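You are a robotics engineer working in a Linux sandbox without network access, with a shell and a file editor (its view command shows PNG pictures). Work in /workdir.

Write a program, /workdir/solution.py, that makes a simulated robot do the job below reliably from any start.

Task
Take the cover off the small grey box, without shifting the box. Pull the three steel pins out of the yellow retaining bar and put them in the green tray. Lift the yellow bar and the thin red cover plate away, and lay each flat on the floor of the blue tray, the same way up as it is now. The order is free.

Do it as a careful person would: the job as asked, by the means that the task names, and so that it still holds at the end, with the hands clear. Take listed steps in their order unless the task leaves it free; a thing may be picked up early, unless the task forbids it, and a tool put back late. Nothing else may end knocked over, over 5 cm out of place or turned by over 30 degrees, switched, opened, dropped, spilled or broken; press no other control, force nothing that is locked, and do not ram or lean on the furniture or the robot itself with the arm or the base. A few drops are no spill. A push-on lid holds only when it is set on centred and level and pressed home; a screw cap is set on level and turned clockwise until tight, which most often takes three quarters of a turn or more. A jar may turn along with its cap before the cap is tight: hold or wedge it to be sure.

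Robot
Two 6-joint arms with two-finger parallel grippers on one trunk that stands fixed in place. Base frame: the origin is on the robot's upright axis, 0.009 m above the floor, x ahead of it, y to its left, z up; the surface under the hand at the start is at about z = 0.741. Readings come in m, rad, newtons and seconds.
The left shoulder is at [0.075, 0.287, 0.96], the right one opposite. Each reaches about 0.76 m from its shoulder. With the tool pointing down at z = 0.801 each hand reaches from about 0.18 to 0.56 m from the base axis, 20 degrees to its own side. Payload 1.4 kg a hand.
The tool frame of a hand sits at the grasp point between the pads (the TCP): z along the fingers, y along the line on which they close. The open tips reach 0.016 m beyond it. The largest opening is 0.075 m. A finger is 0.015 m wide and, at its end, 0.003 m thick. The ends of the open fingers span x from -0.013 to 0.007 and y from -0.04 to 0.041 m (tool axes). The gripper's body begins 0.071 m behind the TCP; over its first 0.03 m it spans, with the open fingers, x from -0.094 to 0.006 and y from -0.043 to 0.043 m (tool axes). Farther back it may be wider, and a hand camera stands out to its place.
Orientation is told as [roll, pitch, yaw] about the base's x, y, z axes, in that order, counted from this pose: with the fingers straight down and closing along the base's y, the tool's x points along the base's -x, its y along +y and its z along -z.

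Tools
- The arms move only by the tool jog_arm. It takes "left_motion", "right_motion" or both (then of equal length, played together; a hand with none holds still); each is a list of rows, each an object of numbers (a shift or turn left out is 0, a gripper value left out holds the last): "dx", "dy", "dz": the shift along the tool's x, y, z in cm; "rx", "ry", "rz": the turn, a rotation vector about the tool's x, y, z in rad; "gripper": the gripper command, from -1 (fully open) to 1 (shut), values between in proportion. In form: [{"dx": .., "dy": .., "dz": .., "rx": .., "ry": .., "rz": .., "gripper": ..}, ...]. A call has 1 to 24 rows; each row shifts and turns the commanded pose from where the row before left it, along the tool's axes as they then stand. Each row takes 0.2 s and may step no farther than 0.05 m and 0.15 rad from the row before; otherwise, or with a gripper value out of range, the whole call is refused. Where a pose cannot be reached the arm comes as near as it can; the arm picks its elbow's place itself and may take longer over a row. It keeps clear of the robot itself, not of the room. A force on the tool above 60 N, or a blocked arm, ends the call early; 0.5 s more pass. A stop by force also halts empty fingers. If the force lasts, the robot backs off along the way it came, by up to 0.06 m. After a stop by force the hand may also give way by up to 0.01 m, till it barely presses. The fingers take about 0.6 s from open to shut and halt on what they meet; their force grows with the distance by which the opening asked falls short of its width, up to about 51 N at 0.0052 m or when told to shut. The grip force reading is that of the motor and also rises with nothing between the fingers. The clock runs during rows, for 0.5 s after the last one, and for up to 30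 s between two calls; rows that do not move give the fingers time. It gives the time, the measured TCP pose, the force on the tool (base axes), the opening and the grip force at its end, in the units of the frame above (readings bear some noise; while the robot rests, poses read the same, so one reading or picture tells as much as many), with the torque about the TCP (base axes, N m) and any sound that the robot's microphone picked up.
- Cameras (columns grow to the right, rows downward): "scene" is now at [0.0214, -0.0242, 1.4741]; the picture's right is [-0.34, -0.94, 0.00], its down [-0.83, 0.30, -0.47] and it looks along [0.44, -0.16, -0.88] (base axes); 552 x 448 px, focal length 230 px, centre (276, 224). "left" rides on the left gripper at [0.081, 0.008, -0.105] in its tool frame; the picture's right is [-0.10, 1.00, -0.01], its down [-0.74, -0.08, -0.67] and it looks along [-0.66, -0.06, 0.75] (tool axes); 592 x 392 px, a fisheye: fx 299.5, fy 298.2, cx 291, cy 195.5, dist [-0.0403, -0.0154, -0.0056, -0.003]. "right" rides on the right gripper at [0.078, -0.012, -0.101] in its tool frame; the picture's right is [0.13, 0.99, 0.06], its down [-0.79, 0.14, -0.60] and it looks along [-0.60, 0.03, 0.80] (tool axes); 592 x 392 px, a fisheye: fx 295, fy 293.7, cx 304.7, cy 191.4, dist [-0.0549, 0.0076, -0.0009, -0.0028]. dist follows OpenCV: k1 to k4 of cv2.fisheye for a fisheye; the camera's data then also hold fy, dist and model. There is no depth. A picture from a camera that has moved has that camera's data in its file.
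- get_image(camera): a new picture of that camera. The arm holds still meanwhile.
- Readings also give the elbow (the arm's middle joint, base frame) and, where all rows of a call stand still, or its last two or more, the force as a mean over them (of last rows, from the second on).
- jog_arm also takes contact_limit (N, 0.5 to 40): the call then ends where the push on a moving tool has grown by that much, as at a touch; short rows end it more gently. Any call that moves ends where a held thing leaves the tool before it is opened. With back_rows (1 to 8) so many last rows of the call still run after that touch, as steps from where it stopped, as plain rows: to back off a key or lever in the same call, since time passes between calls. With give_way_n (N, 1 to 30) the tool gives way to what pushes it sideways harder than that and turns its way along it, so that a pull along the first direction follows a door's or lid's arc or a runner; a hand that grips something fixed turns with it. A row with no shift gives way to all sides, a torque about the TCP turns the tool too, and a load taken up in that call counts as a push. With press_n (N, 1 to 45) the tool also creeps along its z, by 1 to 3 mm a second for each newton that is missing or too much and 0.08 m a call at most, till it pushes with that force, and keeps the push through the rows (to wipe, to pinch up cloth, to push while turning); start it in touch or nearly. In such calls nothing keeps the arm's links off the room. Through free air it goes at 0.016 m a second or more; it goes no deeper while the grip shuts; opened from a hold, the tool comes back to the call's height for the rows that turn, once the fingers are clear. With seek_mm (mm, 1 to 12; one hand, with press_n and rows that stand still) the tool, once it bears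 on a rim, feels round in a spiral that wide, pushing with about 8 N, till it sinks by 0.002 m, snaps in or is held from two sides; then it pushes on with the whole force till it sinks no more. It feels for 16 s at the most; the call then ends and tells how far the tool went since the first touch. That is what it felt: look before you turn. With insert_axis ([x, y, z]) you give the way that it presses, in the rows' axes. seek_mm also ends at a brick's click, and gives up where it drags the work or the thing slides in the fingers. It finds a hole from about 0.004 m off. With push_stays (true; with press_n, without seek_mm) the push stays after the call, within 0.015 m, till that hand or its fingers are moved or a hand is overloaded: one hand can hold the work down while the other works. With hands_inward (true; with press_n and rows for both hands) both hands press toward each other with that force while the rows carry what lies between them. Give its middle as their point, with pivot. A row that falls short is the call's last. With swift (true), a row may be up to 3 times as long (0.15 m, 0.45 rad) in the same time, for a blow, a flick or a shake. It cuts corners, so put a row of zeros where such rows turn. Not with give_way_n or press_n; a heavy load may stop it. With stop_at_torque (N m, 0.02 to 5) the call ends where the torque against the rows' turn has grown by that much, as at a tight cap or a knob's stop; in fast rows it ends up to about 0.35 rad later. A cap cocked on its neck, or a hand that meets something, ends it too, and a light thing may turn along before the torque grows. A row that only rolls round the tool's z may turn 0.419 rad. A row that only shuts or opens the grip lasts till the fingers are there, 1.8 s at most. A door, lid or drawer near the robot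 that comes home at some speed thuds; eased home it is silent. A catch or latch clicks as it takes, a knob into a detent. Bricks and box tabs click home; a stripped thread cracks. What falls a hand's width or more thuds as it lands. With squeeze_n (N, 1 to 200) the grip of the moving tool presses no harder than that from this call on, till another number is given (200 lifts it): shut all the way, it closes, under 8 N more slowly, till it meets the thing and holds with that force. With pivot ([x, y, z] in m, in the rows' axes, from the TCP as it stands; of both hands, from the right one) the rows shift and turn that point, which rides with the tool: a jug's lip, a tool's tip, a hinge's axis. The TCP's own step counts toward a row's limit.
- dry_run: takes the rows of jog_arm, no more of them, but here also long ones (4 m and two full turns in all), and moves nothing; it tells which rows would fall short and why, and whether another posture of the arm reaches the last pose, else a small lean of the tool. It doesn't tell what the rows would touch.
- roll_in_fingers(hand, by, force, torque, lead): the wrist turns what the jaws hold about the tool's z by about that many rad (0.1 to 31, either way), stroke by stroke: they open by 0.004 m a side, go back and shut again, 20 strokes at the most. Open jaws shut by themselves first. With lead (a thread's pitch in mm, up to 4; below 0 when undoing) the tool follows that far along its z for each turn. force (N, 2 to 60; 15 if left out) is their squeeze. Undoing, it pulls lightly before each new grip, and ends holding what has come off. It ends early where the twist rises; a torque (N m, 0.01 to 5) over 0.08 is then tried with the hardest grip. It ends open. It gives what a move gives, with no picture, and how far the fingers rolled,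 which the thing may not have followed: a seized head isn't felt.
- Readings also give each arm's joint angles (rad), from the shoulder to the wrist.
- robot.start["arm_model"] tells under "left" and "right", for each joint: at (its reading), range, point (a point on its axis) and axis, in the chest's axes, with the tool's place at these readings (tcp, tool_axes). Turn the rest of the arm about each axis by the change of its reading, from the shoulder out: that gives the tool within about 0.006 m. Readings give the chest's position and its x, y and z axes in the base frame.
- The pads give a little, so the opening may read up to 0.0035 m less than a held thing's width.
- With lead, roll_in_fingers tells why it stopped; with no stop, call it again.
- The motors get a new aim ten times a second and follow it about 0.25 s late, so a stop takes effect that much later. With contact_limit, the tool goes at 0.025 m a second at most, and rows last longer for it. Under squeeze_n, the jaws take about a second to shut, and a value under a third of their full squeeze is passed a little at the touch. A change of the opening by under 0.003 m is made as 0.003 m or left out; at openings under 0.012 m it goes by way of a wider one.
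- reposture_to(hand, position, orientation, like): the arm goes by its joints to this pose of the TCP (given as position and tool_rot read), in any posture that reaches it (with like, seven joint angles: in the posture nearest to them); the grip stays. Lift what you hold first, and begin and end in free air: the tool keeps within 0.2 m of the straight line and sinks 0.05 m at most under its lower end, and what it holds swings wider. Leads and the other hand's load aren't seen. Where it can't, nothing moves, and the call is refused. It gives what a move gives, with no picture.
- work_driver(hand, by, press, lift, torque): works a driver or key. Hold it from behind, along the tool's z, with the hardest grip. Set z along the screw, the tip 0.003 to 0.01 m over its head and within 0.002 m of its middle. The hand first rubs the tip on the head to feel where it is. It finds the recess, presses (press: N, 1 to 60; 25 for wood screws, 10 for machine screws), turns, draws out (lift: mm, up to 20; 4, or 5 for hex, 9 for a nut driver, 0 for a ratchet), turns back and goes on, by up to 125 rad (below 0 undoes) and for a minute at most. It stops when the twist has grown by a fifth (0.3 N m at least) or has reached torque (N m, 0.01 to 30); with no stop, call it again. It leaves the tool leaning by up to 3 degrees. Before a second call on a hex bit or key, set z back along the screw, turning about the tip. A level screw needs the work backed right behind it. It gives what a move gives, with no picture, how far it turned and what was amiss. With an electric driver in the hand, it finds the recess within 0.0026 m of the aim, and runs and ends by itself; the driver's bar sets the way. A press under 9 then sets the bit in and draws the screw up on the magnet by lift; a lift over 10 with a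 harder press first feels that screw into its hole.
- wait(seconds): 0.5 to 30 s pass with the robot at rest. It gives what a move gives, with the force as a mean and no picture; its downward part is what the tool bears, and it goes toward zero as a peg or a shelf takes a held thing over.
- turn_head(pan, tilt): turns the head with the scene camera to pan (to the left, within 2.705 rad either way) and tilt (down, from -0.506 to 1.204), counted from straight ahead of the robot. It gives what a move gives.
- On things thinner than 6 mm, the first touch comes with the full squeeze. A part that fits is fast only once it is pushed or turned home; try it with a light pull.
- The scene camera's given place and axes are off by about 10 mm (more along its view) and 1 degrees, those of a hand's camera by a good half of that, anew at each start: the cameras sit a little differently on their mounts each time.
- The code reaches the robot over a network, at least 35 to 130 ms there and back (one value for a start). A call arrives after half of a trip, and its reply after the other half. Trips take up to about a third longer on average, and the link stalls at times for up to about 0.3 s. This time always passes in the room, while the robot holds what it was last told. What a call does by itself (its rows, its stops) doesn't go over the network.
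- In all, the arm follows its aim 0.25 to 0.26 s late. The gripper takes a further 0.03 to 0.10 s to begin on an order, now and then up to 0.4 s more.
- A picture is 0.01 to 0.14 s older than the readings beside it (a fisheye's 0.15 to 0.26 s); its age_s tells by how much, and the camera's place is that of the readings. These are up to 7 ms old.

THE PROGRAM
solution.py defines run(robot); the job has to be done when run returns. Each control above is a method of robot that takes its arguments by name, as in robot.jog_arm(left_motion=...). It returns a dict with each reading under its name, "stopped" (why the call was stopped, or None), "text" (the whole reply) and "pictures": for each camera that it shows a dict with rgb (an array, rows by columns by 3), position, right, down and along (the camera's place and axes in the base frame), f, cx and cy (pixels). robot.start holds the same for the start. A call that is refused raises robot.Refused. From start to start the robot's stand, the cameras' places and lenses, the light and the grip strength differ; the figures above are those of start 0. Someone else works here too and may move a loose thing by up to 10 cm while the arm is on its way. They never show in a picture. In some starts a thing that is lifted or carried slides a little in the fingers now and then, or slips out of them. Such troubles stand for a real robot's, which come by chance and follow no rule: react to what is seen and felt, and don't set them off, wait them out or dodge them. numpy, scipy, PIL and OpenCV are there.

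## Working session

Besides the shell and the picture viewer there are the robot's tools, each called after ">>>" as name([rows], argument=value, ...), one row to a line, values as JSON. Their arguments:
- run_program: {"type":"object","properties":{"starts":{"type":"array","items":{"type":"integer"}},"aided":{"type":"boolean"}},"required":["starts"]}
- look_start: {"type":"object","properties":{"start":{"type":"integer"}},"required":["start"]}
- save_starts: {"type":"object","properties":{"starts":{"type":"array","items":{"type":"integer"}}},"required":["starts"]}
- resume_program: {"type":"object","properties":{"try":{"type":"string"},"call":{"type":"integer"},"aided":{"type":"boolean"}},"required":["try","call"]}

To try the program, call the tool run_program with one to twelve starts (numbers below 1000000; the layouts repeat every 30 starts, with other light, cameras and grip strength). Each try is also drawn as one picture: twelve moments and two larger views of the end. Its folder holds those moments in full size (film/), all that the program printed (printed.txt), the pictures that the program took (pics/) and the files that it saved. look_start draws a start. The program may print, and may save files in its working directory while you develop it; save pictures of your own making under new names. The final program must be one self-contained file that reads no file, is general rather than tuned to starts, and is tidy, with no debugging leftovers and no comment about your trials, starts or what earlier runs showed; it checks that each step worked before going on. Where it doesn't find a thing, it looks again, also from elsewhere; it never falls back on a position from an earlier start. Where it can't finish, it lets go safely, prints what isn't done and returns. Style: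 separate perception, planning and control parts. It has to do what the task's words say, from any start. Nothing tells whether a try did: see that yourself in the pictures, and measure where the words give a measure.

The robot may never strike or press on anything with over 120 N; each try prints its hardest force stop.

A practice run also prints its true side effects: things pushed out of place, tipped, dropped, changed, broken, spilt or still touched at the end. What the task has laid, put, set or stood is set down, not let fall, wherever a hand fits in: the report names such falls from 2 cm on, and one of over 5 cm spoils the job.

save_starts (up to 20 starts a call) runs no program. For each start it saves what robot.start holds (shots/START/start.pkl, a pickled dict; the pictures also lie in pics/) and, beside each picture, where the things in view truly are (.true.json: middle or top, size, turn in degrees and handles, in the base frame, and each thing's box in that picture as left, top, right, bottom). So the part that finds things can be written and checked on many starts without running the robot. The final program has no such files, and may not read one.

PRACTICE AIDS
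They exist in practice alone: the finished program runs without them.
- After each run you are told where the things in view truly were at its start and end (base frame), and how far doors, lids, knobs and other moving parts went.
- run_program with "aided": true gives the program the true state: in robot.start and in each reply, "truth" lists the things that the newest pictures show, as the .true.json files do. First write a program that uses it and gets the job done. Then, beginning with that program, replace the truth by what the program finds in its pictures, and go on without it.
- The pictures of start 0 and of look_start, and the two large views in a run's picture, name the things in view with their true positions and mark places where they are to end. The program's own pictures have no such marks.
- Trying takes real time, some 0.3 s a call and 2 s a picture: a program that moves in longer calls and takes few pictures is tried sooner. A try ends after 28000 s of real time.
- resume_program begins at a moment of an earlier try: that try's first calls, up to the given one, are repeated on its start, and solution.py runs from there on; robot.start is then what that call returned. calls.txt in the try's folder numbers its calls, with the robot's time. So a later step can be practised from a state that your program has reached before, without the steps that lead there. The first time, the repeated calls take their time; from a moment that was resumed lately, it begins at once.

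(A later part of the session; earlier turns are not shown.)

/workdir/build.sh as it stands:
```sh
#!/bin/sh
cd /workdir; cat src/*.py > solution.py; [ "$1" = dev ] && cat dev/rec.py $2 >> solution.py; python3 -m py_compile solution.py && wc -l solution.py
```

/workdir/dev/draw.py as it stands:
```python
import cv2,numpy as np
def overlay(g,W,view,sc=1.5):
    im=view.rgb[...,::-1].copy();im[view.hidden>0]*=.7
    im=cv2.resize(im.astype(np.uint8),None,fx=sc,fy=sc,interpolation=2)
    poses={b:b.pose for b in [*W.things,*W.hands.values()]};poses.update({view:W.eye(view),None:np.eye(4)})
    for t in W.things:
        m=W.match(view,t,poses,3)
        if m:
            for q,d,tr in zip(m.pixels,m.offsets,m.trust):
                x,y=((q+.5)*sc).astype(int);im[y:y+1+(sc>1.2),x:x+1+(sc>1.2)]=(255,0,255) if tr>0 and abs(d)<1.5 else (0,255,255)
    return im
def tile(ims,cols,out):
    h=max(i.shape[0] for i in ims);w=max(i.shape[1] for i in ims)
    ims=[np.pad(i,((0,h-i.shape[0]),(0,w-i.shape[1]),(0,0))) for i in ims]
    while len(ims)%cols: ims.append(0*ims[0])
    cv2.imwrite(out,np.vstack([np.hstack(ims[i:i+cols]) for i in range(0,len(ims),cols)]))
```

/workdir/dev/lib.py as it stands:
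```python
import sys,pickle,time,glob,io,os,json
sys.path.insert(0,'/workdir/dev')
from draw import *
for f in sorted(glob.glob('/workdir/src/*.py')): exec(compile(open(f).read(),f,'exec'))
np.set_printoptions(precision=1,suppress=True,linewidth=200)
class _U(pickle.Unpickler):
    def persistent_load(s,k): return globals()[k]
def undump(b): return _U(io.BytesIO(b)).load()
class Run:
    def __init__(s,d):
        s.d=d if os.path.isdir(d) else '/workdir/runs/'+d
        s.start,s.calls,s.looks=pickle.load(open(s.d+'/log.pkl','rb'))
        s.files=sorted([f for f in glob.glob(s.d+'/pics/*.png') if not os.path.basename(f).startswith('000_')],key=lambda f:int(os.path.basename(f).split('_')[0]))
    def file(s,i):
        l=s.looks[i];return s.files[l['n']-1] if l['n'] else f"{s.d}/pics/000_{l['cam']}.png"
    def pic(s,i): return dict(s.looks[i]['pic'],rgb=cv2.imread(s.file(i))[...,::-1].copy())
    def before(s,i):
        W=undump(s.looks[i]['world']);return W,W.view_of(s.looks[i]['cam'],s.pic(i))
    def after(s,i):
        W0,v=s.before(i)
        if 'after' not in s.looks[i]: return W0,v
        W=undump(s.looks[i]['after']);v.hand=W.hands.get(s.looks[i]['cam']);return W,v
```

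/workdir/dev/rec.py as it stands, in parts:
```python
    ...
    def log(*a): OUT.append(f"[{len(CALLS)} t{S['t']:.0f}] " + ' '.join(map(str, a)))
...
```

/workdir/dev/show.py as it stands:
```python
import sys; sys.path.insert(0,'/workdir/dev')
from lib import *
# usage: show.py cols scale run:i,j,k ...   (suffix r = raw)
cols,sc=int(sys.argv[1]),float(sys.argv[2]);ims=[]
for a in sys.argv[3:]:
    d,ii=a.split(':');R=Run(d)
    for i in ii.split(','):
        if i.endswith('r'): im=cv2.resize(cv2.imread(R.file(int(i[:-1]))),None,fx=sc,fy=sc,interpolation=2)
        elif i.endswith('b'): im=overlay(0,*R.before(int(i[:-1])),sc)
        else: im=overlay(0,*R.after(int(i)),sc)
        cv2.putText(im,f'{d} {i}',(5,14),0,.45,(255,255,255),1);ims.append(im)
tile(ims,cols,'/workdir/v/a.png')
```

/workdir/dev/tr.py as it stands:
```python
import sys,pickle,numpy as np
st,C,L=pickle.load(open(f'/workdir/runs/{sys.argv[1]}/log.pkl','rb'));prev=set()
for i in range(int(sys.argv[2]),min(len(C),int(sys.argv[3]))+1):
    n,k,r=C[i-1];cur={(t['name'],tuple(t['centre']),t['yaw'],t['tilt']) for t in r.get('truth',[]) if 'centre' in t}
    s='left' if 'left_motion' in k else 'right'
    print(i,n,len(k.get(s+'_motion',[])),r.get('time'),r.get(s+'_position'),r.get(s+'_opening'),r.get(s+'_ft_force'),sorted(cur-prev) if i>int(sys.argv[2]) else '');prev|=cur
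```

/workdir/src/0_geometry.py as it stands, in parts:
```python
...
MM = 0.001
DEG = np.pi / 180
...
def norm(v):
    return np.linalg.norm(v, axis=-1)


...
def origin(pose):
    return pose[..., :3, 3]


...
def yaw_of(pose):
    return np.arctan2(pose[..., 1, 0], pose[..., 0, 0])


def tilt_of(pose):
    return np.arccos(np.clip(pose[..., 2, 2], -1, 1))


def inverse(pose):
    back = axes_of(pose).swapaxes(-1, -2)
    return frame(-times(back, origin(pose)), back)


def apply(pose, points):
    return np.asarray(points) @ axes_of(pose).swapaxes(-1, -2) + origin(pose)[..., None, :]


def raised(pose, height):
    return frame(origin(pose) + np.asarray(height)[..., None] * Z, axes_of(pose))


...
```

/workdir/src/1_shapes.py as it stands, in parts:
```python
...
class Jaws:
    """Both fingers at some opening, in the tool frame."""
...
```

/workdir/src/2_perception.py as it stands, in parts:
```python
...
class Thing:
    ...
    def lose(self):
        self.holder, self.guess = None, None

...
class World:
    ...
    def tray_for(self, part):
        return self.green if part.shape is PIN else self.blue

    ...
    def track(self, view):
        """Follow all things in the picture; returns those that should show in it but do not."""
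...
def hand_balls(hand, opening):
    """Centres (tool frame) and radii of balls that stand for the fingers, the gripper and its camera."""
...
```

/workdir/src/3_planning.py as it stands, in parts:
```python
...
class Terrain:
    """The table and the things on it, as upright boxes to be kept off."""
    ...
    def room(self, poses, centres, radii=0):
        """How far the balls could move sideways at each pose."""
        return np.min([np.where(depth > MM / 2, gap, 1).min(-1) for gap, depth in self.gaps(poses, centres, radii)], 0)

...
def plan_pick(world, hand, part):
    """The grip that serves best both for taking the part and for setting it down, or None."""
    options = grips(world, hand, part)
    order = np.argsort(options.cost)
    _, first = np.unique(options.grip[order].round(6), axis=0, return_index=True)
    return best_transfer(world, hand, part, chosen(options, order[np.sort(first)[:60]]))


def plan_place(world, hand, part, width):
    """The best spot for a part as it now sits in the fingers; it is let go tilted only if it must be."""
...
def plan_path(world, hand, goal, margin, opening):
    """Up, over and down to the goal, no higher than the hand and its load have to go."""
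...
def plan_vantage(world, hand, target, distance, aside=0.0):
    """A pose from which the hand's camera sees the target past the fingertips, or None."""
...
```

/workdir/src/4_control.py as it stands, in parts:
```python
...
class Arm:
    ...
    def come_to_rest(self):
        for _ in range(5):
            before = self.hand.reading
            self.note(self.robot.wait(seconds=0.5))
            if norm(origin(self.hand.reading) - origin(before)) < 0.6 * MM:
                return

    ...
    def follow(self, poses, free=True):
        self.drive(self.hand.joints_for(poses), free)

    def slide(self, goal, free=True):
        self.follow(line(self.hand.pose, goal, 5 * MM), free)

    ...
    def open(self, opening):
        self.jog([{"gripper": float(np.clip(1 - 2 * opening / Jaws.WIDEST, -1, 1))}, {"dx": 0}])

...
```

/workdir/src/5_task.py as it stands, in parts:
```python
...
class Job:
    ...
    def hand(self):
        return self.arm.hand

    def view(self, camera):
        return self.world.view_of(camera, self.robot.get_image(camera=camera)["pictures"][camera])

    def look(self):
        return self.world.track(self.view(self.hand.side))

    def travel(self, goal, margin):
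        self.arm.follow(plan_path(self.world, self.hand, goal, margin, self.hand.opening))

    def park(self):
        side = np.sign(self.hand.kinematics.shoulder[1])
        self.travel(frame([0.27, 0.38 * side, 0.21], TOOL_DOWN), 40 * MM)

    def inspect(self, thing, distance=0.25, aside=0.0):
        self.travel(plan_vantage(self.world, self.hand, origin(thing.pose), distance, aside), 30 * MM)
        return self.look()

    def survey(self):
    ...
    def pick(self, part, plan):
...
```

```bash
cd /workdir && tail -25 runs/013_start16/log.txt | cut -c1-230; echo; grep -n -B6 -A6 STOPPED runs/013_start24/log.txt | cut -c1-230
```

```text
[170 t261] look 43 ['work', 'pick', 'look']  | gre:1.00/100 blu:0.92/88 gre:0.81/97 red:1.00/136 yel:1.00/59 pin1:0.95/74 pin2:0.87/60 pin3:0.93/43
[173 t264] look 44 ['work', 'pick', 'look']  | gre:1.00/100 blu:0.93/85 gre:0.89/95 red:1.00/136 yel:1.00/53 pin1:0.96/75 pin2:0.87/63 pin3:0.89/44
[184 t282] shut [(0.0392, 10.6)]
[185 t282] look 45 ['work', 'pick', 'look']  | gre:1.00/98 blu:0.95/86 gre:0.88/96 red:0.99/79 yel:1.00/57 pin1:0.95/75 pin2:0.90/61 pin3:0.89/44
[188 t286] look 46 ['work', 'pick', 'look']  | gre:1.00/98 blu:0.98/88 gre:0.95/94 red:1.00/80 yel:1.00/57 pin1:0.96/72 pin2:0.93/60 pin3:0.91/44
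[188 t286] plan_place red plate right NONE
[188 t286] PRINT Traceback (most recent call last):
  File "solution.py", line 1288, in run
    try: _real_run(R())
         ~~~~~~~~~^^^^^
  File "solution.py", line 1222, in run
    Job(robot).work()
    ~~~~~~~~~~~~~~~^^
  File "solution.py", line 1204, in work
    self.place(part, plan.width)
    ~~~~~~~~~~^^^^^^^^^^^^^^^^^^
  File "solution.py", line 1184, in place
    self.travel(goal(18 * MM), 12 * MM)
                ~~~~^^^^^^^^^
  File "solution.py", line 1182, in goal
    return raised(tray.pose @ plan.spot @ inverse(part.relative), height)
                              ^^^^^^^^^
AttributeError: 'NoneType' object has no attribute 'spot'

[188 t286] cpu 13.230689218

53-[144 t220] look 41 ['work', 'pick', 'look']  | gre:1.00/123 blu:0.99/122 gre:0.87/180 red:1.00/134 yel:1.00/142 pin1:0.90/69 pin2:0.78/60 pin3:0.98/48
54-[154 t232] look 42 ['work', 'pick', 'look']  | gre:1.00/122 blu:0.99/125 gre:0.88/180 red:1.00/130 yel:1.00/142 pin1:0.86/69 pin2:0.90/60 pin3:0.94/47
55-[155 t235] shut [(0.039, 12.8)]
56-[156 t235] look 43 ['work', 'pick', 'look']  | gre:1.00/122 blu:0.99/125 gre:0.86/153 red:0.99/77 yel:1.00/142 pin1:0.88/69 pin2:0.82/60 pin3:0.92/48
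57-[159 t239] look 44 ['work', 'pick', 'look']  | gre:1.00/124 blu:0.99/123 gre:1.00/140 red:0.99/82 yel:1.00/139 pin1:0.96/69 pin2:0.93/60 pin3:0.88/48
58-[159 t239] plan_place red plate right cost 2.84 w 40/40 lean 29/30 head 50/35 grip [-2.6  0.1 17.7] spot [-30. -36.  -1.] yaw -15 tilt 0 q3 1.19/0.77 cpu 0.1
59:[160 t244] STOPPED stopped in row 20 (right hand): the held thing left the tool; the commanded pose is now the measured one
60-[161 t245] PRINT stopped in row 20 (right hand): the held thing left the tool; the commanded pose is now the measured one
61-[162 t245] look 45 ['run', 'work', 'look']  | gre:- blu:0.99/185 gre:0.94/64 yel:0.88/131 pin1:- pin2:- pin3:-
62-[168 t255] look 46 ['work', 'inspect', 'look']  | gre:0.99/152 blu:1.00/98 gre:0.99/144 yel:1.00/69 pin1:0.59/66 pin2:0.60/58 pin3:0.53/62
63-[171 t260] look 47 ['work', 'inspect', 'look']  | gre:- blu:0.99/180 gre:0.83/133 yel:1.00/136 pin1:- pin2:- pin3:-
64-[175 t267] look 48 ['work', 'inspect', 'look']  | gre:1.00/100 blu:0.99/121 gre:1.00/144 yel:1.00/109 pin1:0.92/48 pin2:0.68/38 pin3:0.92/38
65-[178 t272] look 49 ['work', 'inspect', 'look']  | gre:0.98/55 blu:1.00/204 gre:0.84/126 yel:1.00/136 pin1:0.92/38 pin2:0.77/30 pin3:0.91/34
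```

```bash
cd /workdir && grep plan_ runs/013_start16/log.txt | cut -c1-200; cat > /tmp/t1.py <<'E'
import sys; sys.path.insert(0,'/workdir/dev')
from lib import *
R=Run('013_start16');W,v=R.after(46);h=W.hands['right'];part=W.plate
g=inverse(part.relative)
print(origin(g)*1e3, tilt_of(part.pose)/DEG)
c,r=hand_balls(h,.047)
print(np.sort(apply(g,c)[:,2])[:10]*1e3)
print(tilt_of(W.blue.pose)/DEG, origin(W.blue.pose)*1e3)
E
OMP_NUM_THREADS=1 python3 /tmp/t1.py; OMP_NUM_THREADS=1 python3 dev/show.py 2 1.3 013_start16:44,45,46,46r
```

```text
[18 t32] plan_pick pin 1 right cost 1.16 w 10/30 lean 0/0 head 141/141 grip [-0.  -1.9 17. ] spot [-24.    0.    9.5] yaw 0 tilt 0 q3 0.94/0.86 cpu 0.2
[31 t54] plan_place pin 1 right cost 0.46 w 10/10 lean 1/1 head 141/141 grip [ 0.1 -2.2 19. ] spot [-32.    0.    9.5] yaw 0 tilt 0 q3 0.83/0.93 cpu 0.1
[47 t76] plan_pick pin 2 right cost 2.17 w 10/30 lean 35/35 head 36/36 grip [-3.4  0.9 18.1] spot [24.   0.   9.5] yaw 0 tilt 0 q3 0.83/1.40 cpu 0.1
[60 t100] plan_place pin 2 right cost 0.41 w 10/10 lean 35/35 head 36/36 grip [-3.3  0.8 19.6] spot [24.   0.   9.5] yaw 0 tilt 0 q3 0.72/1.40 cpu 0.1
[76 t122] plan_pick pin 3 right cost 2.18 w 10/30 lean 25/25 head 36/6 grip [-2.8  0.8 18.5] spot [ 0.  16.   9.5] yaw -30 tilt 0 q3 0.94/1.10 cpu 0.2
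[94 t150] plan_place pin 3 right cost 1.11 w 10/10 lean 25/25 head 36/6 grip [-2.5  0.7 16.9] spot [ 0.  16.   9.5] yaw -30 tilt 0 q3 0.86/1.11 cpu 0.1
[110 t173] plan_pick yellow bar right cost 5.64 w 25/45 lean 35/35 head 51/6 grip [-4.4  0.  13.6] spot [-6.  0.  5.] yaw -45 tilt 0 q3 1.36/0.93 cpu 1.2
[125 t196] plan_place yellow bar right cost 4.54 w 25/25 lean 34/35 head 51/21 grip [-4.6  0.2 14.7] spot [ 0. -9.  5.] yaw -30 tilt 0 q3 1.32/0.84 cpu 0.8
[143 t223] plan_pick red plate right cost 4.08 w 40/60 lean 40/40 head 51/21 grip [-5.   0.  16.3] spot [30. 30. -1.] yaw -30 tilt 0 q3 1.49/1.00 cpu 0.1
[188 t286] plan_place red plate right NONE
[-5.5  0.  16.9] 0.783272391721772
[1.  1.  1.  1.  5.2 5.2 5.2 5.2 7.7 7.7]
0.2308623149979876 [629.8 -88.1   7. ]
```

View /workdir/v/a.png

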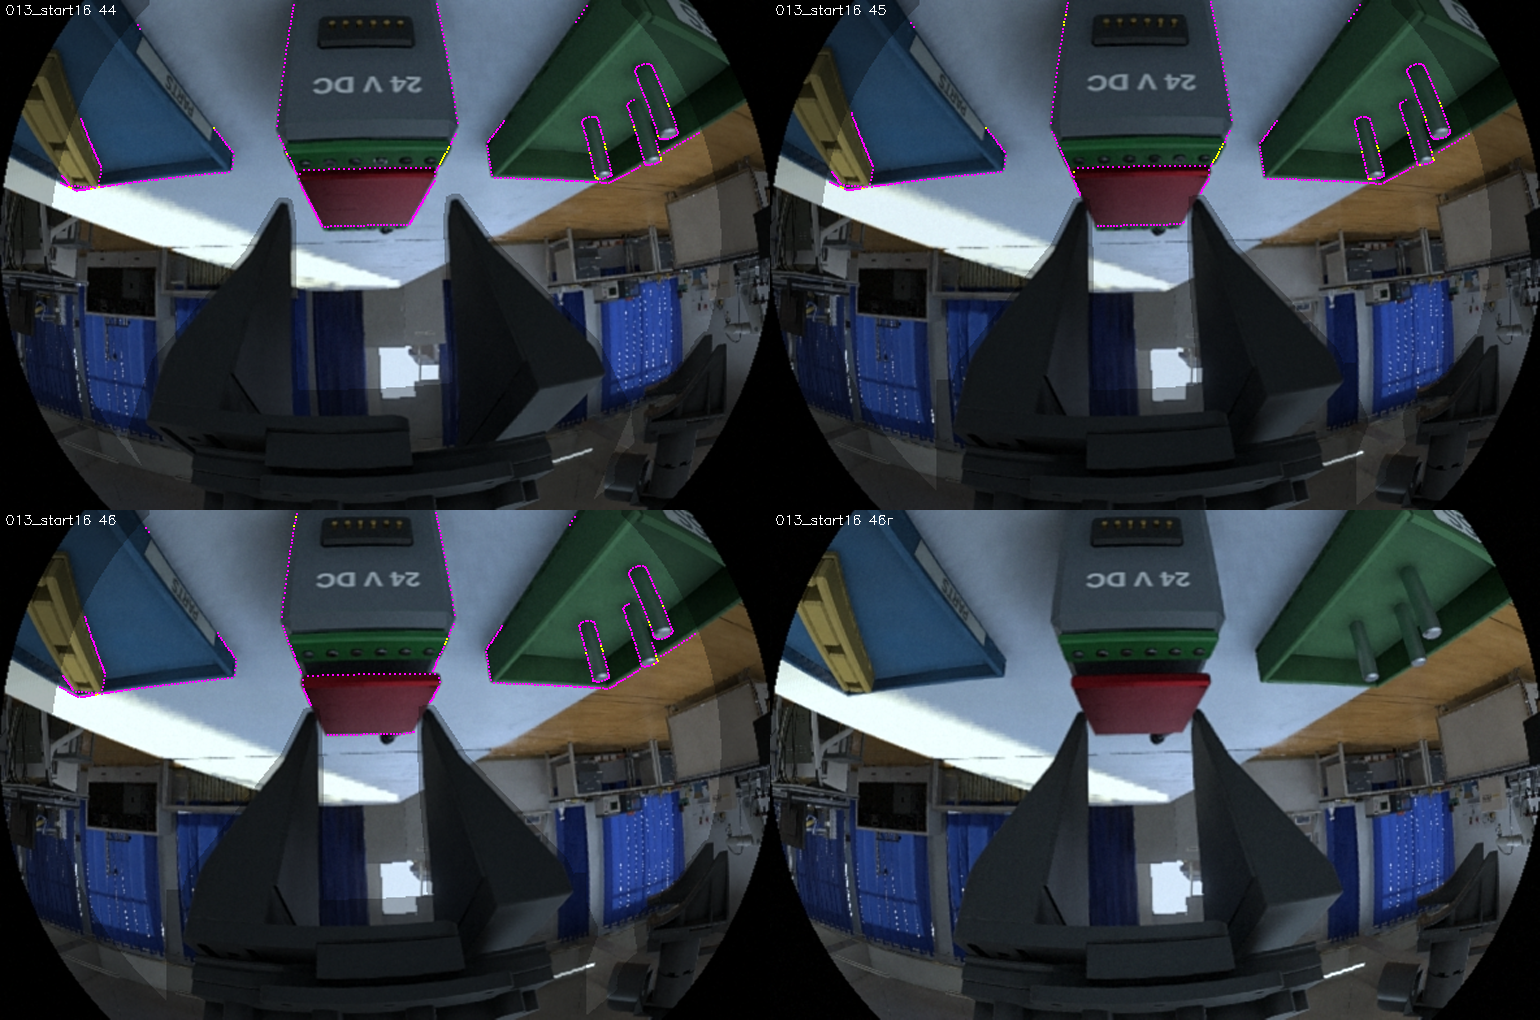

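```bash
cd /workdir && cat > /tmp/t1.py <<'E'
import sys; sys.path.insert(0,'/workdir/dev')
import lib
from lib import *
R=Run('013_start16');W,v=R.after(46);h=W.hands['right'];part=W.plate
print(origin(inverse(W.blue.pose)@W.bar.pose)*1e3, yaw_of(inverse(W.blue.pose)@W.bar.pose)/DEG)
oc=lib.crowding;os_=lib.strain
def c(r):
    o=oc(r);print('crowd',np.isfinite(o).sum(),o.size,np.max(r) if o.size else None);return o
def s(h,p):
    o=os_(h,p);print('strain',np.isfinite(o).sum(),o.size);return o
lib.crowding=c;lib.strain=s
print(plan_place(W,h,part,.04))
for b in Terrain([W.blue]).boxes: print(b[-1]*1e3)
E
OMP_NUM_THREADS=1 python3 /tmp/t1.py
```

```text
[ 1.2 -9.8  5.1] -30.013149879397034
crowd 0 3944 0.0
None
0.0
14.454271561234831
14.05131443372261
14.007900667763483
14.454271561234831
4.454352737720276
```

```bash
cd /workdir && python3 dev/tr.py 013_start24 159 163 | cut -c1-330; python3 dev/tr.py 009_start4 88 93 | cut -c1-330; python3 - <<'E'
import pickle
st,C,L=pickle.load(open('/workdir/runs/013_start24/log.pkl','rb'))
print(C[159][2]['text'][:1500]); print(C[159][2].keys())
for t in L[46]['truth']: print(t)
E
```

```text
159 get_image 0 None None None None 
160 jog_arm 24 243.8 [0.617, -0.1239, 0.8014] 0.0218 [11.4, 3.1, -0.4] [('blank plate', (0.606, -0.106, 0.76), -157.0, 0)]
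161 reposture_to 0 244.6 [0.6169, -0.124, 0.8015] 0.0096 [4.4, 1.7, 1.2] []
162 get_image 0 None None None None []
163 jog_arm 11 247.6 [0.6182, -0.1241, 0.8322] 0.0 [5.7, 1.6, 0.9] []
88 jog_arm 5 142.9 [0.487, -0.0197, 0.8316] 0.0243 [-0.2, -0.7, -1.6] 
89 get_image 0 None None None None []
90 jog_arm 20 147.9 [0.5441, -0.0617, 0.8219] 0.0 [0.0, -0.1, -0.3] [('blank plate', (0.491, -0.009, 0.806), -129.0, 0), ('controller module', (0.491, -0.009, 0.774), -40.0, 0), ('dowel pin holder', (0.526, -0.042, 0.757), -143.0, 90), ('workpiece tray', (0.617, -0.111, 0.751), -130.0, 0)]
91 reposture_to 0 148.7 [0.5441, -0.0617, 0.8219] 0.0 [0.3, -1.3, 0.5] []
92 get_image 0 None None None None [('cap screw', (0.609, 0.254, 0.751), -95.0, 98)]
93 jog_arm 10 151.6 [0.5451, -0.0604, 0.8531] 0.0 [1.8, 0.8, -0.5] []
time: 243.8
left_position: [0.2706, 0.3786, 0.9573]
left_tool_rot: [-0.004, 0.005, -0.002]
left_ft_force: [0.7, 0.3, -0.1]
left_moment: [-0.01, -0.02, -0.02]
left_opening: 0.0749
left_gripper_force: 0.1
left_joint angles: [-0.3, -0.01, 0.0, 1.927, 1.232, 1.569, -0.304]
left_elbow: [0.0761, 0.3048, 1.2238]
right_position: [0.617, -0.1239, 0.8014]
right_tool_rot: [0.012, -0.489, 0.63]
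right_ft_force: [11.4, 3.1, -0.4]
right_moment: [-0.01, 0.06, -0.09]
right_opening: 0.0218
right_gripper_force: 0.1
right_joint angles: [0.279, 1.182, 0.0, 0.73, 0.771, 1.398, -0.312]
right_elbow: [0.314, -0.227, 1.0598]
right joints allow a turn about the tool's z of: [2.443, -1.745]
chest position: [0.0, -0.0, 0.96]
chest axes: [[1.0, 0.0, 0.0], [0.0, 1.0, 0.0], [0.0, 0.0, 1.0]]
head pan, tilt: [0.002, 0.951]
stopped in row 20 (right hand): the held thing left the tool; the commanded pose is now the measured one
dict_keys(['stopped', 'text', 'time', 'left_position', 'left_tool_rot', 'left_ft_force', 'left_moment', 'left_opening', 'left_gripper_force', 'left_joint angles', 'left_elbow', 'right_position', 'right_tool_rot', 'right_ft_force', 'right_moment', 'right_opening', 'right_gripper_force', 'right_joint angles', 'right_elbow', "right joints allow a turn about the tool's z of", 'chest position', 'chest axes', 'head pan, tilt', 'stopped in row 20 (right hand)', 'truth'])
{'name': 'dowel pin', 'centre': [0.411, 0.13, 0.776], 'size': [0.01, 0.01, 0.036], 'yaw': -129.0, 'tilt': 0, 'foot_top_z': [0.758, 0.794]}
{'name': 'pass tray', 'top': [0.381, 0.111, 0.758], 'size': [0.09, 0.14], 'yaw': -39.0}
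{'name': 'dowel pin', 'centre': [0.374, 0.129, 0.776], 'size': [0.01, 0.01, 0.036], 'yaw': -99.0, 'tilt': 0, 'foot_top_z': [0.758, 0.794]}
{'name': 'dowel pin', 'centre': [0.366, 0.095, 0.776], 'size': [0.01, 0.01, 0.036], 'yaw': -130.0, 'tilt': 0, 'foot_top_z': [0.758, 0.794]}
{'name': 'dowel pin holder', 'centre': [0.605, -0.071, 0.766], 'size': [0.137, 0.025, 0.016], 'yaw': -159.0, 'tilt': 0, 'foot_top_z': [0.758, 0.774]}
{'name': 'workpiece tray', 'top': [0.608, -0.07, 0.758], 'size': [0.15, 0.14], 'yaw': -129.0}
{'name': 'blank plate', 'centre': [0.606, -0.106, 0.76], 'size': [0.06, 0.04, 0.004], 'yaw': -157.0, 'tilt': 0, 'foot_top_z': [0.758, 0.762]}
{'name': 'controller module', 'centre': [0.483, 0.03, 0.784], 'size': [0.045, 0.1, 0.06], 'yaw': -39.0, 'tilt': 0, 'foot_top_z': [0.754, 0.814]}
{'name': 'pass tray', 'centre': [0.381, 0.111, 0.767], 'size': [0.1, 0.15, 0.025], 'yaw': -39.0, 'tilt': 0, 'foot_top_z': [0.754, 0.779]}
{'name': 'workpiece tray', 'centre': [0.608, -0.07, 0.761], 'size': [0.16, 0.15, 0.014], 'yaw': -129.0, 'tilt': 0, 'foot_top_z': [0.754, 0.768]}
{'name': 'cap screw', 'centre': [0.528, 0.255, 0.762], 'size': [0.017, 0.016, 0.035], 'yaw': -87.0, 'tilt': 98, 'foot_top_z': [0.751, 0.772]}
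```

```bash
cd /workdir && sed -i 's|np.where(depth > MM / 2, gap, 1)|np.where(depth > 2 * MM, gap, 1)|' src/3_planning.py && cat > dev/drop1.py <<'E'

def _work(self):
    rng = np.random.default_rng(int(abs(self.robot.start['right_position'][0]) * 1e4 + abs(self.robot.start['left_position'][1]) * 1e7))
    w = self.world
    self.survey()
    for part in w.parts:
        try:
            plan = plan_pick(w, self.hand, part)
            self.pick(part, plan)
            tray = w.tray_for(part)
            path = plan_path(w, self.hand, raised(tray.pose @ plan.spot @ inverse(part.relative), 18 * MM), 12 * MM, self.hand.opening)
            d = norm((origin(path) - origin(self.hand.pose))[:, :2]); f = rng.uniform(0.12, 0.75)
            k = int(np.argmax(d > f * d[-1]))
            self.arm.follow(path[:k + 1])
            near = origin(part.pose) * [1, 1, 0]
            print('DROP', part.name, round(f, 2), origin(part.pose) * 1e3)
            self.arm.open(Jaws.WIDEST)
            part.lose()
            self.arm.come_to_rest()
            self.look()
            for aside in (-0.7, 0, 0.7):
                self.travel(plan_vantage(w, self.hand, near, 0.22, aside), 30 * MM)
                self.look()
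        except Trouble as trouble:
            print(trouble)
            part.lose()
            self.arm.slide(raised(self.hand.pose, 30 * MM))
            self.arm.open(Jaws.WIDEST)
    self.inspect(w.blue)
    self.inspect(w.green)
    self.park()
    w.track(self.view("scene"))
Job.work = _work
E
./build.sh dev dev/drop1.py
```

```text
1326 solution.py
```

>>> run_program(starts=[0,1,2,3,5,7,8,9,10,11,12,13], aided=true)

```text
start 0: the program ran to its end; ended at 303 s after 186 calls; force stops 0; side effects: pin holder was dropped, not set down; dowel was dropped, not set down; dowel was dropped, not set down; dowel was dropped, not set down; dowel pin was let fall 7 cm into its place; dowel pin was let fall 5 cm into its place; picture: runs/014_start0/film.png
truly, at the start (base frame, m): dowel pin middle [0.485, 0.026, 0.827], turned -129.0 degrees; pass tray top [0.348, 0.063, 0.745], turned -39.0 degrees; dowel pin middle [0.45, -0.018, 0.827], turned -129.0 degrees; dowel pin middle [0.415, -0.061, 0.827], turned -129.0 degrees; dowel pin holder middle [0.45, -0.018, 0.813], turned -129.0 degrees; workpiece tray top [0.575, -0.117, 0.745], turned -129.0 degrees; blank plate middle [0.45, -0.018, 0.803], turned -129.0 degrees; controller module middle [0.45, -0.018, 0.771], turned -39.0 degrees; pass tray middle [0.348, 0.063, 0.753], turned -39.0 degrees; workpiece tray middle [0.575, -0.117, 0.748], turned -129.0 degrees; cap screw middle [0.586, 0.215, 0.748], turned -123.0 degrees
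truly, at the end (base frame, m): dowel pin middle [0.429, 0.032, 0.759], turned -129.0 degrees; pass tray top [0.348, 0.063, 0.745], turned -39.0 degrees; dowel pin middle [0.386, 0.016, 0.759], turned -128.0 degrees; dowel pin middle [0.407, -0.021, 0.745], turned -47.0 degrees; dowel pin holder middle [0.493, -0.049, 0.749], turned -125.0 degrees; workpiece tray top [0.575, -0.117, 0.745], turned -129.0 degrees; blank plate middle [0.536, -0.089, 0.747], turned -131.0 degrees; controller module middle [0.45, -0.018, 0.771], turned -39.0 degrees; pass tray middle [0.348, 0.063, 0.753], turned -39.0 degrees; cap screw middle [0.586, 0.215, 0.748], turned -123.0 degrees
DROP pin 1 0.26 [393.4 -33.9 102.8]
DROP pin 2 0.35 [432.2  33.5  87.5]
DROP pin 3 0.48 [388.9  16.3  75.2]
DROP yellow bar 0.37 [504.1 -63.7  79.8]
DROP red plate 0.67 [539.2 -92.8  42.1]

start 1: the program ran to its end; ended at 298 s after 196 calls; force stops 0; side effects: dowel was dropped, not set down; dowel was dropped, not set down; dowel pin was let fall 9 cm into its place; dowel pin was let fall 4 cm into its place; dowel pin was let fall 7 cm into its place; blank plate was let fall 4 cm into its place; picture: runs/014_start1/film.png
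truly, at the start (base frame, m): dowel pin middle [0.515, 0.025, 0.827], turned -93.0 degrees; pass tray top [0.383, -0.024, 0.745], turned -3.0 degrees; dowel pin middle [0.513, -0.031, 0.827], turned -93.0 degrees; dowel pin middle [0.51, -0.087, 0.827], turned -93.0 degrees; dowel pin holder middle [0.513, -0.031, 0.813], turned -93.0 degrees; workpiece tray top [0.672, -0.039, 0.745], turned -93.0 degrees; blank plate middle [0.513, -0.031, 0.803], turned -93.0 degrees; controller module middle [0.513, -0.031, 0.771], turned -3.0 degrees; pass tray middle [0.383, -0.024, 0.754], turned -3.0 degrees; cap screw middle [0.468, 0.123, 0.748], turned -124.0 degrees
truly, at the end (base frame, m): dowel pin middle [0.485, 0.007, 0.759], turned -93.0 degrees; pass tray top [0.383, -0.024, 0.745], turned -3.0 degrees; dowel pin middle [0.461, -0.03, 0.746], turned -62.0 degrees; dowel pin middle [0.471, -0.079, 0.759], turned -93.0 degrees; dowel pin holder middle [0.558, -0.026, 0.749], turned -102.0 degrees; workpiece tray top [0.672, -0.039, 0.745], turned -93.0 degrees; blank plate middle [0.58, -0.043, 0.759], turned -119.0 degrees; controller module middle [0.512, -0.031, 0.771], turned -3.0 degrees; cap screw middle [0.468, 0.123, 0.748], turned -124.0 degrees; pass tray middle [0.383, -0.024, 0.754], turned -3.0 degrees
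DROP pin 1 0.3 [468.1 -69.6  88.5]
DROP pin 2 0.15 [484.5  14.7 108.2]
DROP pin 3 0.55 [431.5 -35.7  67.8]
DROP yellow bar 0.48 [589.7 -33.1  52.6]
DROP red plate 0.48 [583.7 -35.6  55.8]

start 2: the program ran to its end; ended at 276 s after 186 calls; force stops 0; side effects: blank red tipped; blank red was dropped, not set down; dowel was dropped, not set down; dowel was dropped, not set down; dowel pin was let fall 4 cm into its place; dowel pin was let fall 6 cm into its place; picture: runs/014_start2/film.png
truly, at the start (base frame, m): dowel pin middle [0.559, 0.078, 0.837], turned -131.0 degrees; pass tray top [0.424, 0.12, 0.755], turned -41.0 degrees; dowel pin middle [0.486, -0.007, 0.837], turned -131.0 degrees; dowel pin holder middle [0.523, 0.035, 0.823], turned -131.0 degrees; workpiece tray top [0.644, -0.069, 0.755], turned -131.0 degrees; blank plate middle [0.523, 0.035, 0.813], turned -131.0 degrees; controller module middle [0.523, 0.035, 0.781], turned -41.0 degrees; pass tray middle [0.424, 0.12, 0.763], turned -41.0 degrees; workpiece tray middle [0.644, -0.069, 0.758], turned -131.0 degrees
truly, at the end (base frame, m): dowel pin middle [0.415, 0.048, 0.771], turned -38.0 degrees; pass tray top [0.424, 0.12, 0.755], turned -41.0 degrees; dowel pin middle [0.478, 0.057, 0.769], turned -131.0 degrees; dowel pin middle [0.438, 0.024, 0.756], turned -41.0 degrees; dowel pin holder middle [0.552, 0.017, 0.763], turned -135.0 degrees; workpiece tray top [0.645, -0.071, 0.755], turned -131.0 degrees; blank plate middle [0.57, -0.017, 0.76], turned -131.0 degrees; controller module middle [0.523, 0.035, 0.781], turned -41.0 degrees; pass tray middle [0.424, 0.12, 0.763], turned -41.0 degrees; cap screw middle [0.648, 0.291, 0.758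], turned -88.0 degrees
DROP pin 1 0.4 [446.3  49.1  83.2]
DROP pin 2 0.58 [457.2  98.4  65.5]
DROP pin 3 0.38 [473.   64.4  87.6]
DROP yellow bar 0.49 [575.6 -15.4  54.7]
DROP red plate 0.35 [557.8  -0.2  75.9]

start 3: the program ran to its end; ended at 278 s after 179 calls; force stops 0; side effects: blank red tipped; pin holder was dropped, not set down; dowel was dropped, not set down; dowel was dropped, not set down; dowel was dropped, not set down; dowel pin was let fall 6 cm into its place; picture: runs/014_start3/film.png
truly, at the start (base frame, m): dowel pin middle [0.532, -0.037, 0.83], turned -139.0 degrees; pass tray top [0.405, 0.025, 0.748], turned -49.0 degrees; dowel pin holder middle [0.49, -0.074, 0.816], turned -139.0 degrees; workpiece tray top [0.594, -0.195, 0.748], turned -139.0 degrees; blank plate middle [0.49, -0.074, 0.806], turned -139.0 degrees; controller module middle [0.49, -0.074, 0.774], turned -49.0 degrees; pass tray middle [0.405, 0.025, 0.757], turned -49.0 degrees; workpiece tray middle [0.594, -0.195, 0.751], turned -139.0 degrees; cap screw middle [0.593, 0.157, 0.752], turned -111.0 degrees
truly, at the end (base frame, m): dowel pin middle [0.469, -0.02, 0.762], turned -139.0 degrees; pass tray top [0.405, 0.025, 0.748], turned -49.0 degrees; dowel pin middle [0.458, -0.05, 0.762], turned -139.0 degrees; dowel pin middle [0.421, -0.056, 0.762], turned -137.0 degrees; dowel pin holder middle [0.53, -0.11, 0.757], turned -127.0 degrees; workpiece tray top [0.594, -0.195, 0.748], turned -139.0 degrees; blank plate middle [0.559, -0.166, 0.75], turned -142.0 degrees; controller module middle [0.49, -0.074, 0.774], turned -49.0 degrees; workpiece tray middle [0.594, -0.195, 0.751], turned -139.0 degrees; pass tray middle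 [0.405, 0.025, 0.757], turned -49.0 degrees; cap screw middle [0.593, 0.157, 0.752], turned -111.0 degrees
DROP pin 1 0.41 [424.  -61.2  83. ]
DROP pin 2 0.36 [473.7 -25.7  79.6]
DROP pin 3 0.3 [462.4 -56.9  93.5]
DROP yellow bar 0.34 [ 529.4 -128.4   85.6]
DROP red plate 0.55 [ 548.5 -159.7   47.2]

start 5: the program ran to its end; ended at 266 s after 171 calls; force stops 0; side effects: dowel pin was let fall 5 cm into its place; dowel pin was let fall 5 cm into its place; dowel pin was let fall 4 cm into its place; blank plate was let fall 4 cm into its place; picture: runs/014_start5/film.png
truly, at the start (base frame, m): dowel pin middle [0.522, 0.058, 0.831], turned -132.0 degrees; pass tray top [0.388, 0.102, 0.749], turned -42.0 degrees; dowel pin middle [0.485, 0.016, 0.831], turned -132.0 degrees; dowel pin middle [0.448, -0.026, 0.831], turned -132.0 degrees; dowel pin holder middle [0.485, 0.016, 0.817], turned -132.0 degrees; workpiece tray top [0.604, -0.09, 0.749], turned -132.0 degrees; blank plate middle [0.485, 0.016, 0.807], turned -132.0 degrees; controller module middle [0.485, 0.016, 0.775], turned -42.0 degrees; pass tray middle [0.388, 0.102, 0.757], turned -42.0 degrees; cap screw middle [0.562, 0.263, 0.752], turned -163.0 degrees; workpiece tray middle [0.604, -0.09, 0.752], turned -132.0 degrees
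truly, at the end (base frame, m): dowel pin middle [0.353, 0.05, 0.753], turned -142.0 degrees; pass tray top [0.387, 0.102, 0.749], turned -42.0 degrees; dowel pin middle [0.423, 0.051, 0.763], turned -132.0 degrees; dowel pin middle [0.406, 0.032, 0.763], turned -130.0 degrees; dowel pin holder middle [0.517, -0.019, 0.753], turned -138.0 degrees; workpiece tray top [0.604, -0.09, 0.749], turned -132.0 degrees; blank plate middle [0.523, -0.021, 0.763], turned -137.0 degrees; controller module middle [0.485, 0.016, 0.775], turned -42.0 degrees; pass tray middle [0.387, 0.102, 0.757], turned -42.0 degrees; cap screw middle [0.562, 0.263, 0.752], turned -163.0 degrees
DROP pin 1 0.47 [414.5  28.   80.6]
DROP pin 2 0.6 [429.5  67.4  64.3]
DROP pin 3 0.5 [428.9  45.3  75.5]
DROP yellow bar 0.48 [543.3 -50.2  53. ]
DROP red plate 0.33 [532.8 -29.5  76.8]

start 7: the program ran to its end; ended at 287 s after 187 calls; force stops 0; side effects: pin holder was dropped, not set down; dowel was dropped, not set down; dowel pin was let fall 5 cm into its place; dowel pin was let fall 4 cm into its place; dowel pin was let fall 6 cm into its place; picture: runs/014_start7/film.png
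truly, at the start (base frame, m): dowel pin middle [0.541, 0.029, 0.834], turned -134.0 degrees; pass tray top [0.409, 0.08, 0.752], turned -44.0 degrees; dowel pin middle [0.463, -0.051, 0.834], turned -134.0 degrees; dowel pin holder middle [0.502, -0.011, 0.82], turned -134.0 degrees; workpiece tray top [0.617, -0.123, 0.752], turned -134.0 degrees; blank plate middle [0.502, -0.011, 0.81], turned -134.0 degrees; controller module middle [0.502, -0.011, 0.778], turned -44.0 degrees; pass tray middle [0.409, 0.08, 0.76], turned -44.0 degrees; workpiece tray middle [0.617, -0.123, 0.755], turned -134.0 degrees; cap screw middle [0.629, 0.177, 0.755], turned 172.0 degrees
truly, at the end (base frame, m): dowel pin middle [0.466, 0.041, 0.766], turned -135.0 degrees; pass tray top [0.409, 0.08, 0.752], turned -44.0 degrees; dowel pin middle [0.425, 0.038, 0.77], turned -135.0 degrees; dowel pin middle [0.437, -0.002, 0.753], turned -130.0 degrees; dowel pin holder middle [0.534, -0.048, 0.76], turned -125.0 degrees; workpiece tray top [0.617, -0.123, 0.752], turned -134.0 degrees; blank plate middle [0.515, -0.024, 0.81], turned -134.0 degrees; controller module middle [0.502, -0.011, 0.778], turned -44.0 degrees; pass tray middle [0.409, 0.08, 0.76], turned -44.0 degrees
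DROP pin 1 0.55 [412.4  25.3  74.3]
DROP pin 2 0.43 [459.2  50.2  74.7]
DROP pin 3 0.63 [419.4  45.3  62.4]
DROP yellow bar 0.32 [530.4 -48.1  82. ]
the fingers did not close on the red plate

start 8: the program ran to its end; ended at 298 s after 186 calls; force stops 0; side effects: pin holder was dropped, not set down; dowel was dropped, not set down; dowel was dropped, not set down; dowel pin was let fall 7 cm into its place; dowel pin was let fall 6 cm into its place; dowel pin was let fall 4 cm into its place; picture: runs/014_start8/film.png
truly, at the start (base frame, m): dowel pin middle [0.518, -0.041, 0.831], turned -140.0 degrees; pass tray top [0.392, 0.024, 0.749], turned -50.0 degrees; dowel pin middle [0.474, -0.076, 0.831], turned -140.0 degrees; dowel pin middle [0.431, -0.112, 0.831], turned -140.0 degrees; dowel pin holder middle [0.474, -0.076, 0.817], turned -140.0 degrees; workpiece tray top [0.576, -0.2, 0.749], turned -140.0 degrees; blank plate middle [0.474, -0.076, 0.807], turned -140.0 degrees; controller module middle [0.474, -0.076, 0.775], turned -50.0 degrees; pass tray middle [0.392, 0.024, 0.757], turned -50.0 degrees; workpiece tray middle [0.576, -0.2, 0.752], turned -140.0 degrees
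truly, at the end (base frame, m): dowel pin middle [0.447, -0.033, 0.749], turned -142.0 degrees; pass tray top [0.391, 0.023, 0.749], turned -51.0 degrees; dowel pin middle [0.347, -0.024, 0.753], turned -138.0 degrees; dowel pin middle [0.369, 0.018, 0.753], turned -102.0 degrees; dowel pin holder middle [0.507, -0.122, 0.753], turned -150.0 degrees; workpiece tray top [0.576, -0.2, 0.749], turned -140.0 degrees; blank plate middle [0.537, -0.159, 0.756], turned -140.0 degrees; controller module middle [0.474, -0.076, 0.775], turned -50.0 degrees; workpiece tray middle [0.576, -0.2, 0.752], turned -140.0 degrees; pass tray middle [0.391, 0.023, 0.757], turned -51.0 degrees
DROP pin 1 0.69 [386.  -23.6  60.1]
DROP pin 2 0.57 [429.6 -13.6  71. ]
DROP pin 3 0.66 [403.9 -20.3  68.3]
DROP yellow bar 0.3 [ 506.6 -124.4   82.3]
DROP red plate 0.57 [ 537.3 -160.7   43. ]

start 9: the program ran to its end; ended at 279 s after 176 calls; force stops 0; side effects: dowel was dropped, not set down; dowel pin was let fall 8 cm into its place; picture: runs/014_start9/film.png
truly, at the start (base frame, m): dowel pin middle [0.533, -0.013, 0.842], turned -140.0 degrees; pass tray top [0.406, 0.051, 0.76], turned -50.0 degrees; dowel pin middle [0.447, -0.085, 0.842], turned -140.0 degrees; dowel pin holder middle [0.49, -0.049, 0.828], turned -140.0 degrees; workpiece tray top [0.593, -0.171, 0.76], turned -140.0 degrees; blank plate middle [0.49, -0.049, 0.818], turned -140.0 degrees; controller module middle [0.49, -0.049, 0.786], turned -50.0 degrees; pass tray middle [0.406, 0.051, 0.768], turned -50.0 degrees; cap screw middle [0.549, 0.147, 0.763], turned -89.0 degrees; workpiece tray middle [0.593, -0.171, 0.763], turned -140.0 degrees
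truly, at the end (base frame, m): dowel pin middle [0.424, 0.04, 0.764], turned -163.0 degrees; pass tray top [0.406, 0.051, 0.76], turned -50.0 degrees; dowel pin middle [0.375, -0.084, 0.76], turned -126.0 degrees; dowel pin middle [0.446, -0.016, 0.76], turned -33.0 degrees; dowel pin holder middle [0.564, -0.151, 0.773], turned -162.0 degrees; workpiece tray top [0.593, -0.171, 0.76], turned -140.0 degrees; blank plate middle [0.531, -0.096, 0.758], turned -139.0 degrees; controller module middle [0.49, -0.049, 0.786], turned -50.0 degrees; pass tray middle [0.406, 0.051, 0.768], turned -50.0 degrees; cap screw middle [0.549, 0.147, 0.763], turned -89.0 degrees; workpiece tray middle [0.593, -0.171, 0.763], turned -140.0 degrees
DROP pin 1 0.32 [423.4 -39.2  90.1]
DROP pin 2 0.68 [429.5  19.6  63.1]
DROP pin 3 0.57 [426.6  -0.   69.7]
DROP yellow bar 0.74 [ 565.  -149.3   37.9]
DROP red plate 0.58 [ 554.3 -131.6   44.4]

start 10: the program ran to its end; ended at 282 s after 186 calls; force stops 0; side effects: blank red tipped; dowel was dropped, not set down; dowel was dropped, not set down; dowel was dropped, not set down; dowel pin was let fall 7 cm into its place; dowel pin was let fall 7 cm into its place; picture: runs/014_start10/film.png
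truly, at the start (base frame, m): dowel pin middle [0.563, 0.058, 0.845], turned -133.0 degrees; pass tray top [0.43, 0.107, 0.763], turned -43.0 degrees; dowel pin holder middle [0.525, 0.018, 0.831], turned -133.0 degrees; workpiece tray top [0.641, -0.092, 0.763], turned -133.0 degrees; blank plate middle [0.525, 0.018, 0.821], turned -133.0 degrees; controller module middle [0.525, 0.018, 0.789], turned -43.0 degrees; pass tray middle [0.43, 0.107, 0.771], turned -43.0 degrees; cap screw middle [0.563, 0.199, 0.766], turned -154.0 degrees; workpiece tray middle [0.641, -0.092, 0.766], turned -133.0 degrees
truly, at the end (base frame, m): dowel pin middle [0.515, 0.067, 0.777], turned -133.0 degrees; pass tray top [0.43, 0.107, 0.763], turned -43.0 degrees; dowel pin middle [0.489, 0.034, 0.777], turned -134.0 degrees; dowel pin middle [0.454, 0.026, 0.777], turned -133.0 degrees; dowel pin holder middle [0.563, -0.012, 0.771], turned -148.0 degrees; workpiece tray top [0.642, -0.092, 0.763], turned -133.0 degrees; blank plate middle [0.564, -0.034, 0.775], turned -148.0 degrees; controller module middle [0.525, 0.018, 0.789], turned -44.0 degrees; pass tray middle [0.43, 0.107, 0.771], turned -43.0 degrees; cap screw middle [0.563, 0.199, 0.766], turned -154.0 degrees
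DROP pin 1 0.4 [454.1  31.7  79.5]
DROP pin 2 0.31 [516.1  69.7  97.5]
DROP pin 3 0.26 [493.3  36.9  99.8]
DROP yellow bar 0.48 [576.2 -42.4  45.7]
DROP red plate 0.47 [582.1 -40.5  45.2]

start 11: the program ran to its end; ended at 275 s after 177 calls; force stops 0; side effects: blank red was dropped, not set down; dowel was dropped, not set down; dowel was dropped, not set down; dowel pin was let fall 10 cm into its place; dowel pin was let fall 5 cm into its place; dowel pin was let fall 5 cm into its place; picture: runs/014_start11/film.png
truly, at the start (base frame, m): dowel pin middle [0.505, 0.05, 0.832], turned -130.0 degrees; pass tray top [0.369, 0.091, 0.75], turned -40.0 degrees; dowel pin middle [0.469, 0.007, 0.832], turned -130.0 degrees; dowel pin middle [0.433, -0.036, 0.832], turned -130.0 degrees; dowel pin holder middle [0.469, 0.007, 0.818], turned -130.0 degrees; workpiece tray top [0.592, -0.096, 0.75], turned -130.0 degrees; blank plate middle [0.469, 0.007, 0.808], turned -130.0 degrees; controller module middle [0.469, 0.007, 0.776], turned -40.0 degrees; pass tray middle [0.369, 0.091, 0.758], turned -40.0 degrees; workpiece tray middle [0.592, -0.096, 0.753], turned -130.0 degrees; cap screw middle [0.575, 0.185, 0.753], turned -154.0 degrees
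truly, at the end (base frame, m): dowel pin middle [0.438, 0.04, 0.751], turned -57.0 degrees; pass tray top [0.369, 0.091, 0.75], turned -40.0 degrees; dowel pin middle [0.464, 0.05, 0.751], turned -33.0 degrees; dowel pin middle [0.362, 0.062, 0.755], turned 66.0 degrees; dowel pin holder middle [0.502, -0.019, 0.754], turned -140.0 degrees; workpiece tray top [0.592, -0.096, 0.75], turned -130.0 degrees; blank plate middle [0.515, -0.036, 0.759], turned -138.0 degrees; controller module middle [0.469, 0.008, 0.776], turned -41.0 degrees; pass tray middle [0.369, 0.091, 0.758], turned -40.0 degrees; cap screw middle [0.575, 0.185, 0.753], turned -154.0 degrees
DROP pin 1 0.75 [379.   42.1  61.5]
DROP pin 2 0.25 [467.2  50.5 110.2]
DROP pin 3 0.61 [404.1  41.3  67.8]
DROP yellow bar 0.46 [532.3 -54.3  54.2]
DROP red plate 0.33 [515.  -35.8  76. ]

start 12: the program ran to its end; ended at 247 s after 159 calls; force stops 0; side effects: dowel was dropped, not set down; blank red was dropped, not set down; dowel pin was let fall 4 cm into its place; dowel pin was let fall 7 cm into its place; dowel pin was let fall 4 cm into its place; blank plate was let fall 5 cm into its place; picture: runs/014_start12/film.png
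truly, at the start (base frame, m): dowel pin middle [0.553, 0.032, 0.837], turned -137.0 degrees; pass tray top [0.423, 0.089, 0.755], turned -47.0 degrees; dowel pin middle [0.512, -0.006, 0.837], turned -137.0 degrees; dowel pin middle [0.471, -0.044, 0.837], turned -137.0 degrees; dowel pin holder middle [0.512, -0.006, 0.823], turned -137.0 degrees; workpiece tray top [0.621, -0.123, 0.755], turned -137.0 degrees; blank plate middle [0.512, -0.006, 0.813], turned -137.0 degrees; controller module middle [0.512, -0.006, 0.781], turned -47.0 degrees; pass tray middle [0.423, 0.089, 0.763], turned -47.0 degrees; workpiece tray middle [0.621, -0.123, 0.758], turned -137.0 degrees
truly, at the end (base frame, m): dowel pin middle [0.465, 0.053, 0.769], turned -138.0 degrees; pass tray top [0.423, 0.089, 0.755], turned -47.0 degrees; dowel pin middle [0.482, 0.01, 0.769], turned -137.0 degrees; dowel pin middle [0.392, 0.04, 0.76], turned -138.0 degrees; dowel pin holder middle [0.55, -0.044, 0.763], turned -128.0 degrees; workpiece tray top [0.621, -0.123, 0.755], turned -137.0 degrees; blank plate middle [0.517, -0.041, 0.771], turned -135.0 degrees; controller module middle [0.512, -0.006, 0.781], turned -47.0 degrees; pass tray middle [0.423, 0.089, 0.763], turned -47.0 degrees
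DROP pin 1 0.66 [429.4  37.   65.9]
DROP pin 2 0.55 [469.7  54.7  66.3]
DROP pin 3 0.24 [485.6  13.3  99.4]
DROP yellow bar 0.3 [550.6 -50.7  85.3]
stopped in row 9 (right hand): the held thing left the tool; the commanded pose is now the measured one

start 13: the program ran to its end; ended at 278 s after 177 calls; force stops 0; side effects: pin holder was dropped, not set down; dowel was dropped, not set down; dowel pin was let fall 5 cm into its place; dowel pin was let fall 2 cm into its place; dowel pin was let fall 7 cm into its place; picture: runs/014_start13/film.png
truly, at the start (base frame, m): dowel pin middle [0.525, 0.04, 0.831], turned -130.0 degrees; pass tray top [0.389, 0.081, 0.749], turned -40.0 degrees; dowel pin middle [0.489, -0.003, 0.831], turned -130.0 degrees; dowel pin middle [0.453, -0.046, 0.831], turned -130.0 degrees; dowel pin holder middle [0.489, -0.003, 0.817], turned -130.0 degrees; workpiece tray top [0.612, -0.105, 0.749], turned -130.0 degrees; blank plate middle [0.489, -0.003, 0.807], turned -130.0 degrees; controller module middle [0.489, -0.003, 0.775], turned -40.0 degrees; pass tray middle [0.389, 0.081, 0.757], turned -40.0 degrees; cap screw middle [0.52, 0.241, 0.752], turned -153.0 degrees; workpiece tray middle [0.612, -0.105, 0.752], turned -130.0 degrees
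truly, at the end (base frame, m): dowel pin middle [0.443, 0.045, 0.763], turned -130.0 degrees; pass tray top [0.389, 0.081, 0.749], turned -40.0 degrees; dowel pin middle [0.392, 0.062, 0.754], turned -153.0 degrees; dowel pin middle [0.437, -0.022, 0.763], turned -130.0 degrees; dowel pin holder middle [0.525, -0.037, 0.757], turned -113.0 degrees; workpiece tray top [0.612, -0.105, 0.749], turned -130.0 degrees; blank plate middle [0.49, -0.003, 0.807], turned -130.0 degrees; controller module middle [0.489, -0.003, 0.775], turned -39.0 degrees; cap screw middle [0.52, 0.241, 0.752], turned -153.0 degrees; pass tray middle [0.389, 0.081, 0.757], turned -40.0 degrees
DROP pin 1 0.17 [445.5 -29.6 110.3]
DROP pin 2 0.49 [456.3  40.5  66.6]
DROP pin 3 0.65 [418.4  31.4  63. ]
DROP yellow bar 0.29 [535.6 -57.5  82.8]
stopped in row 3 (right hand): the held thing left the tool; the commanded pose is now the measured one
```

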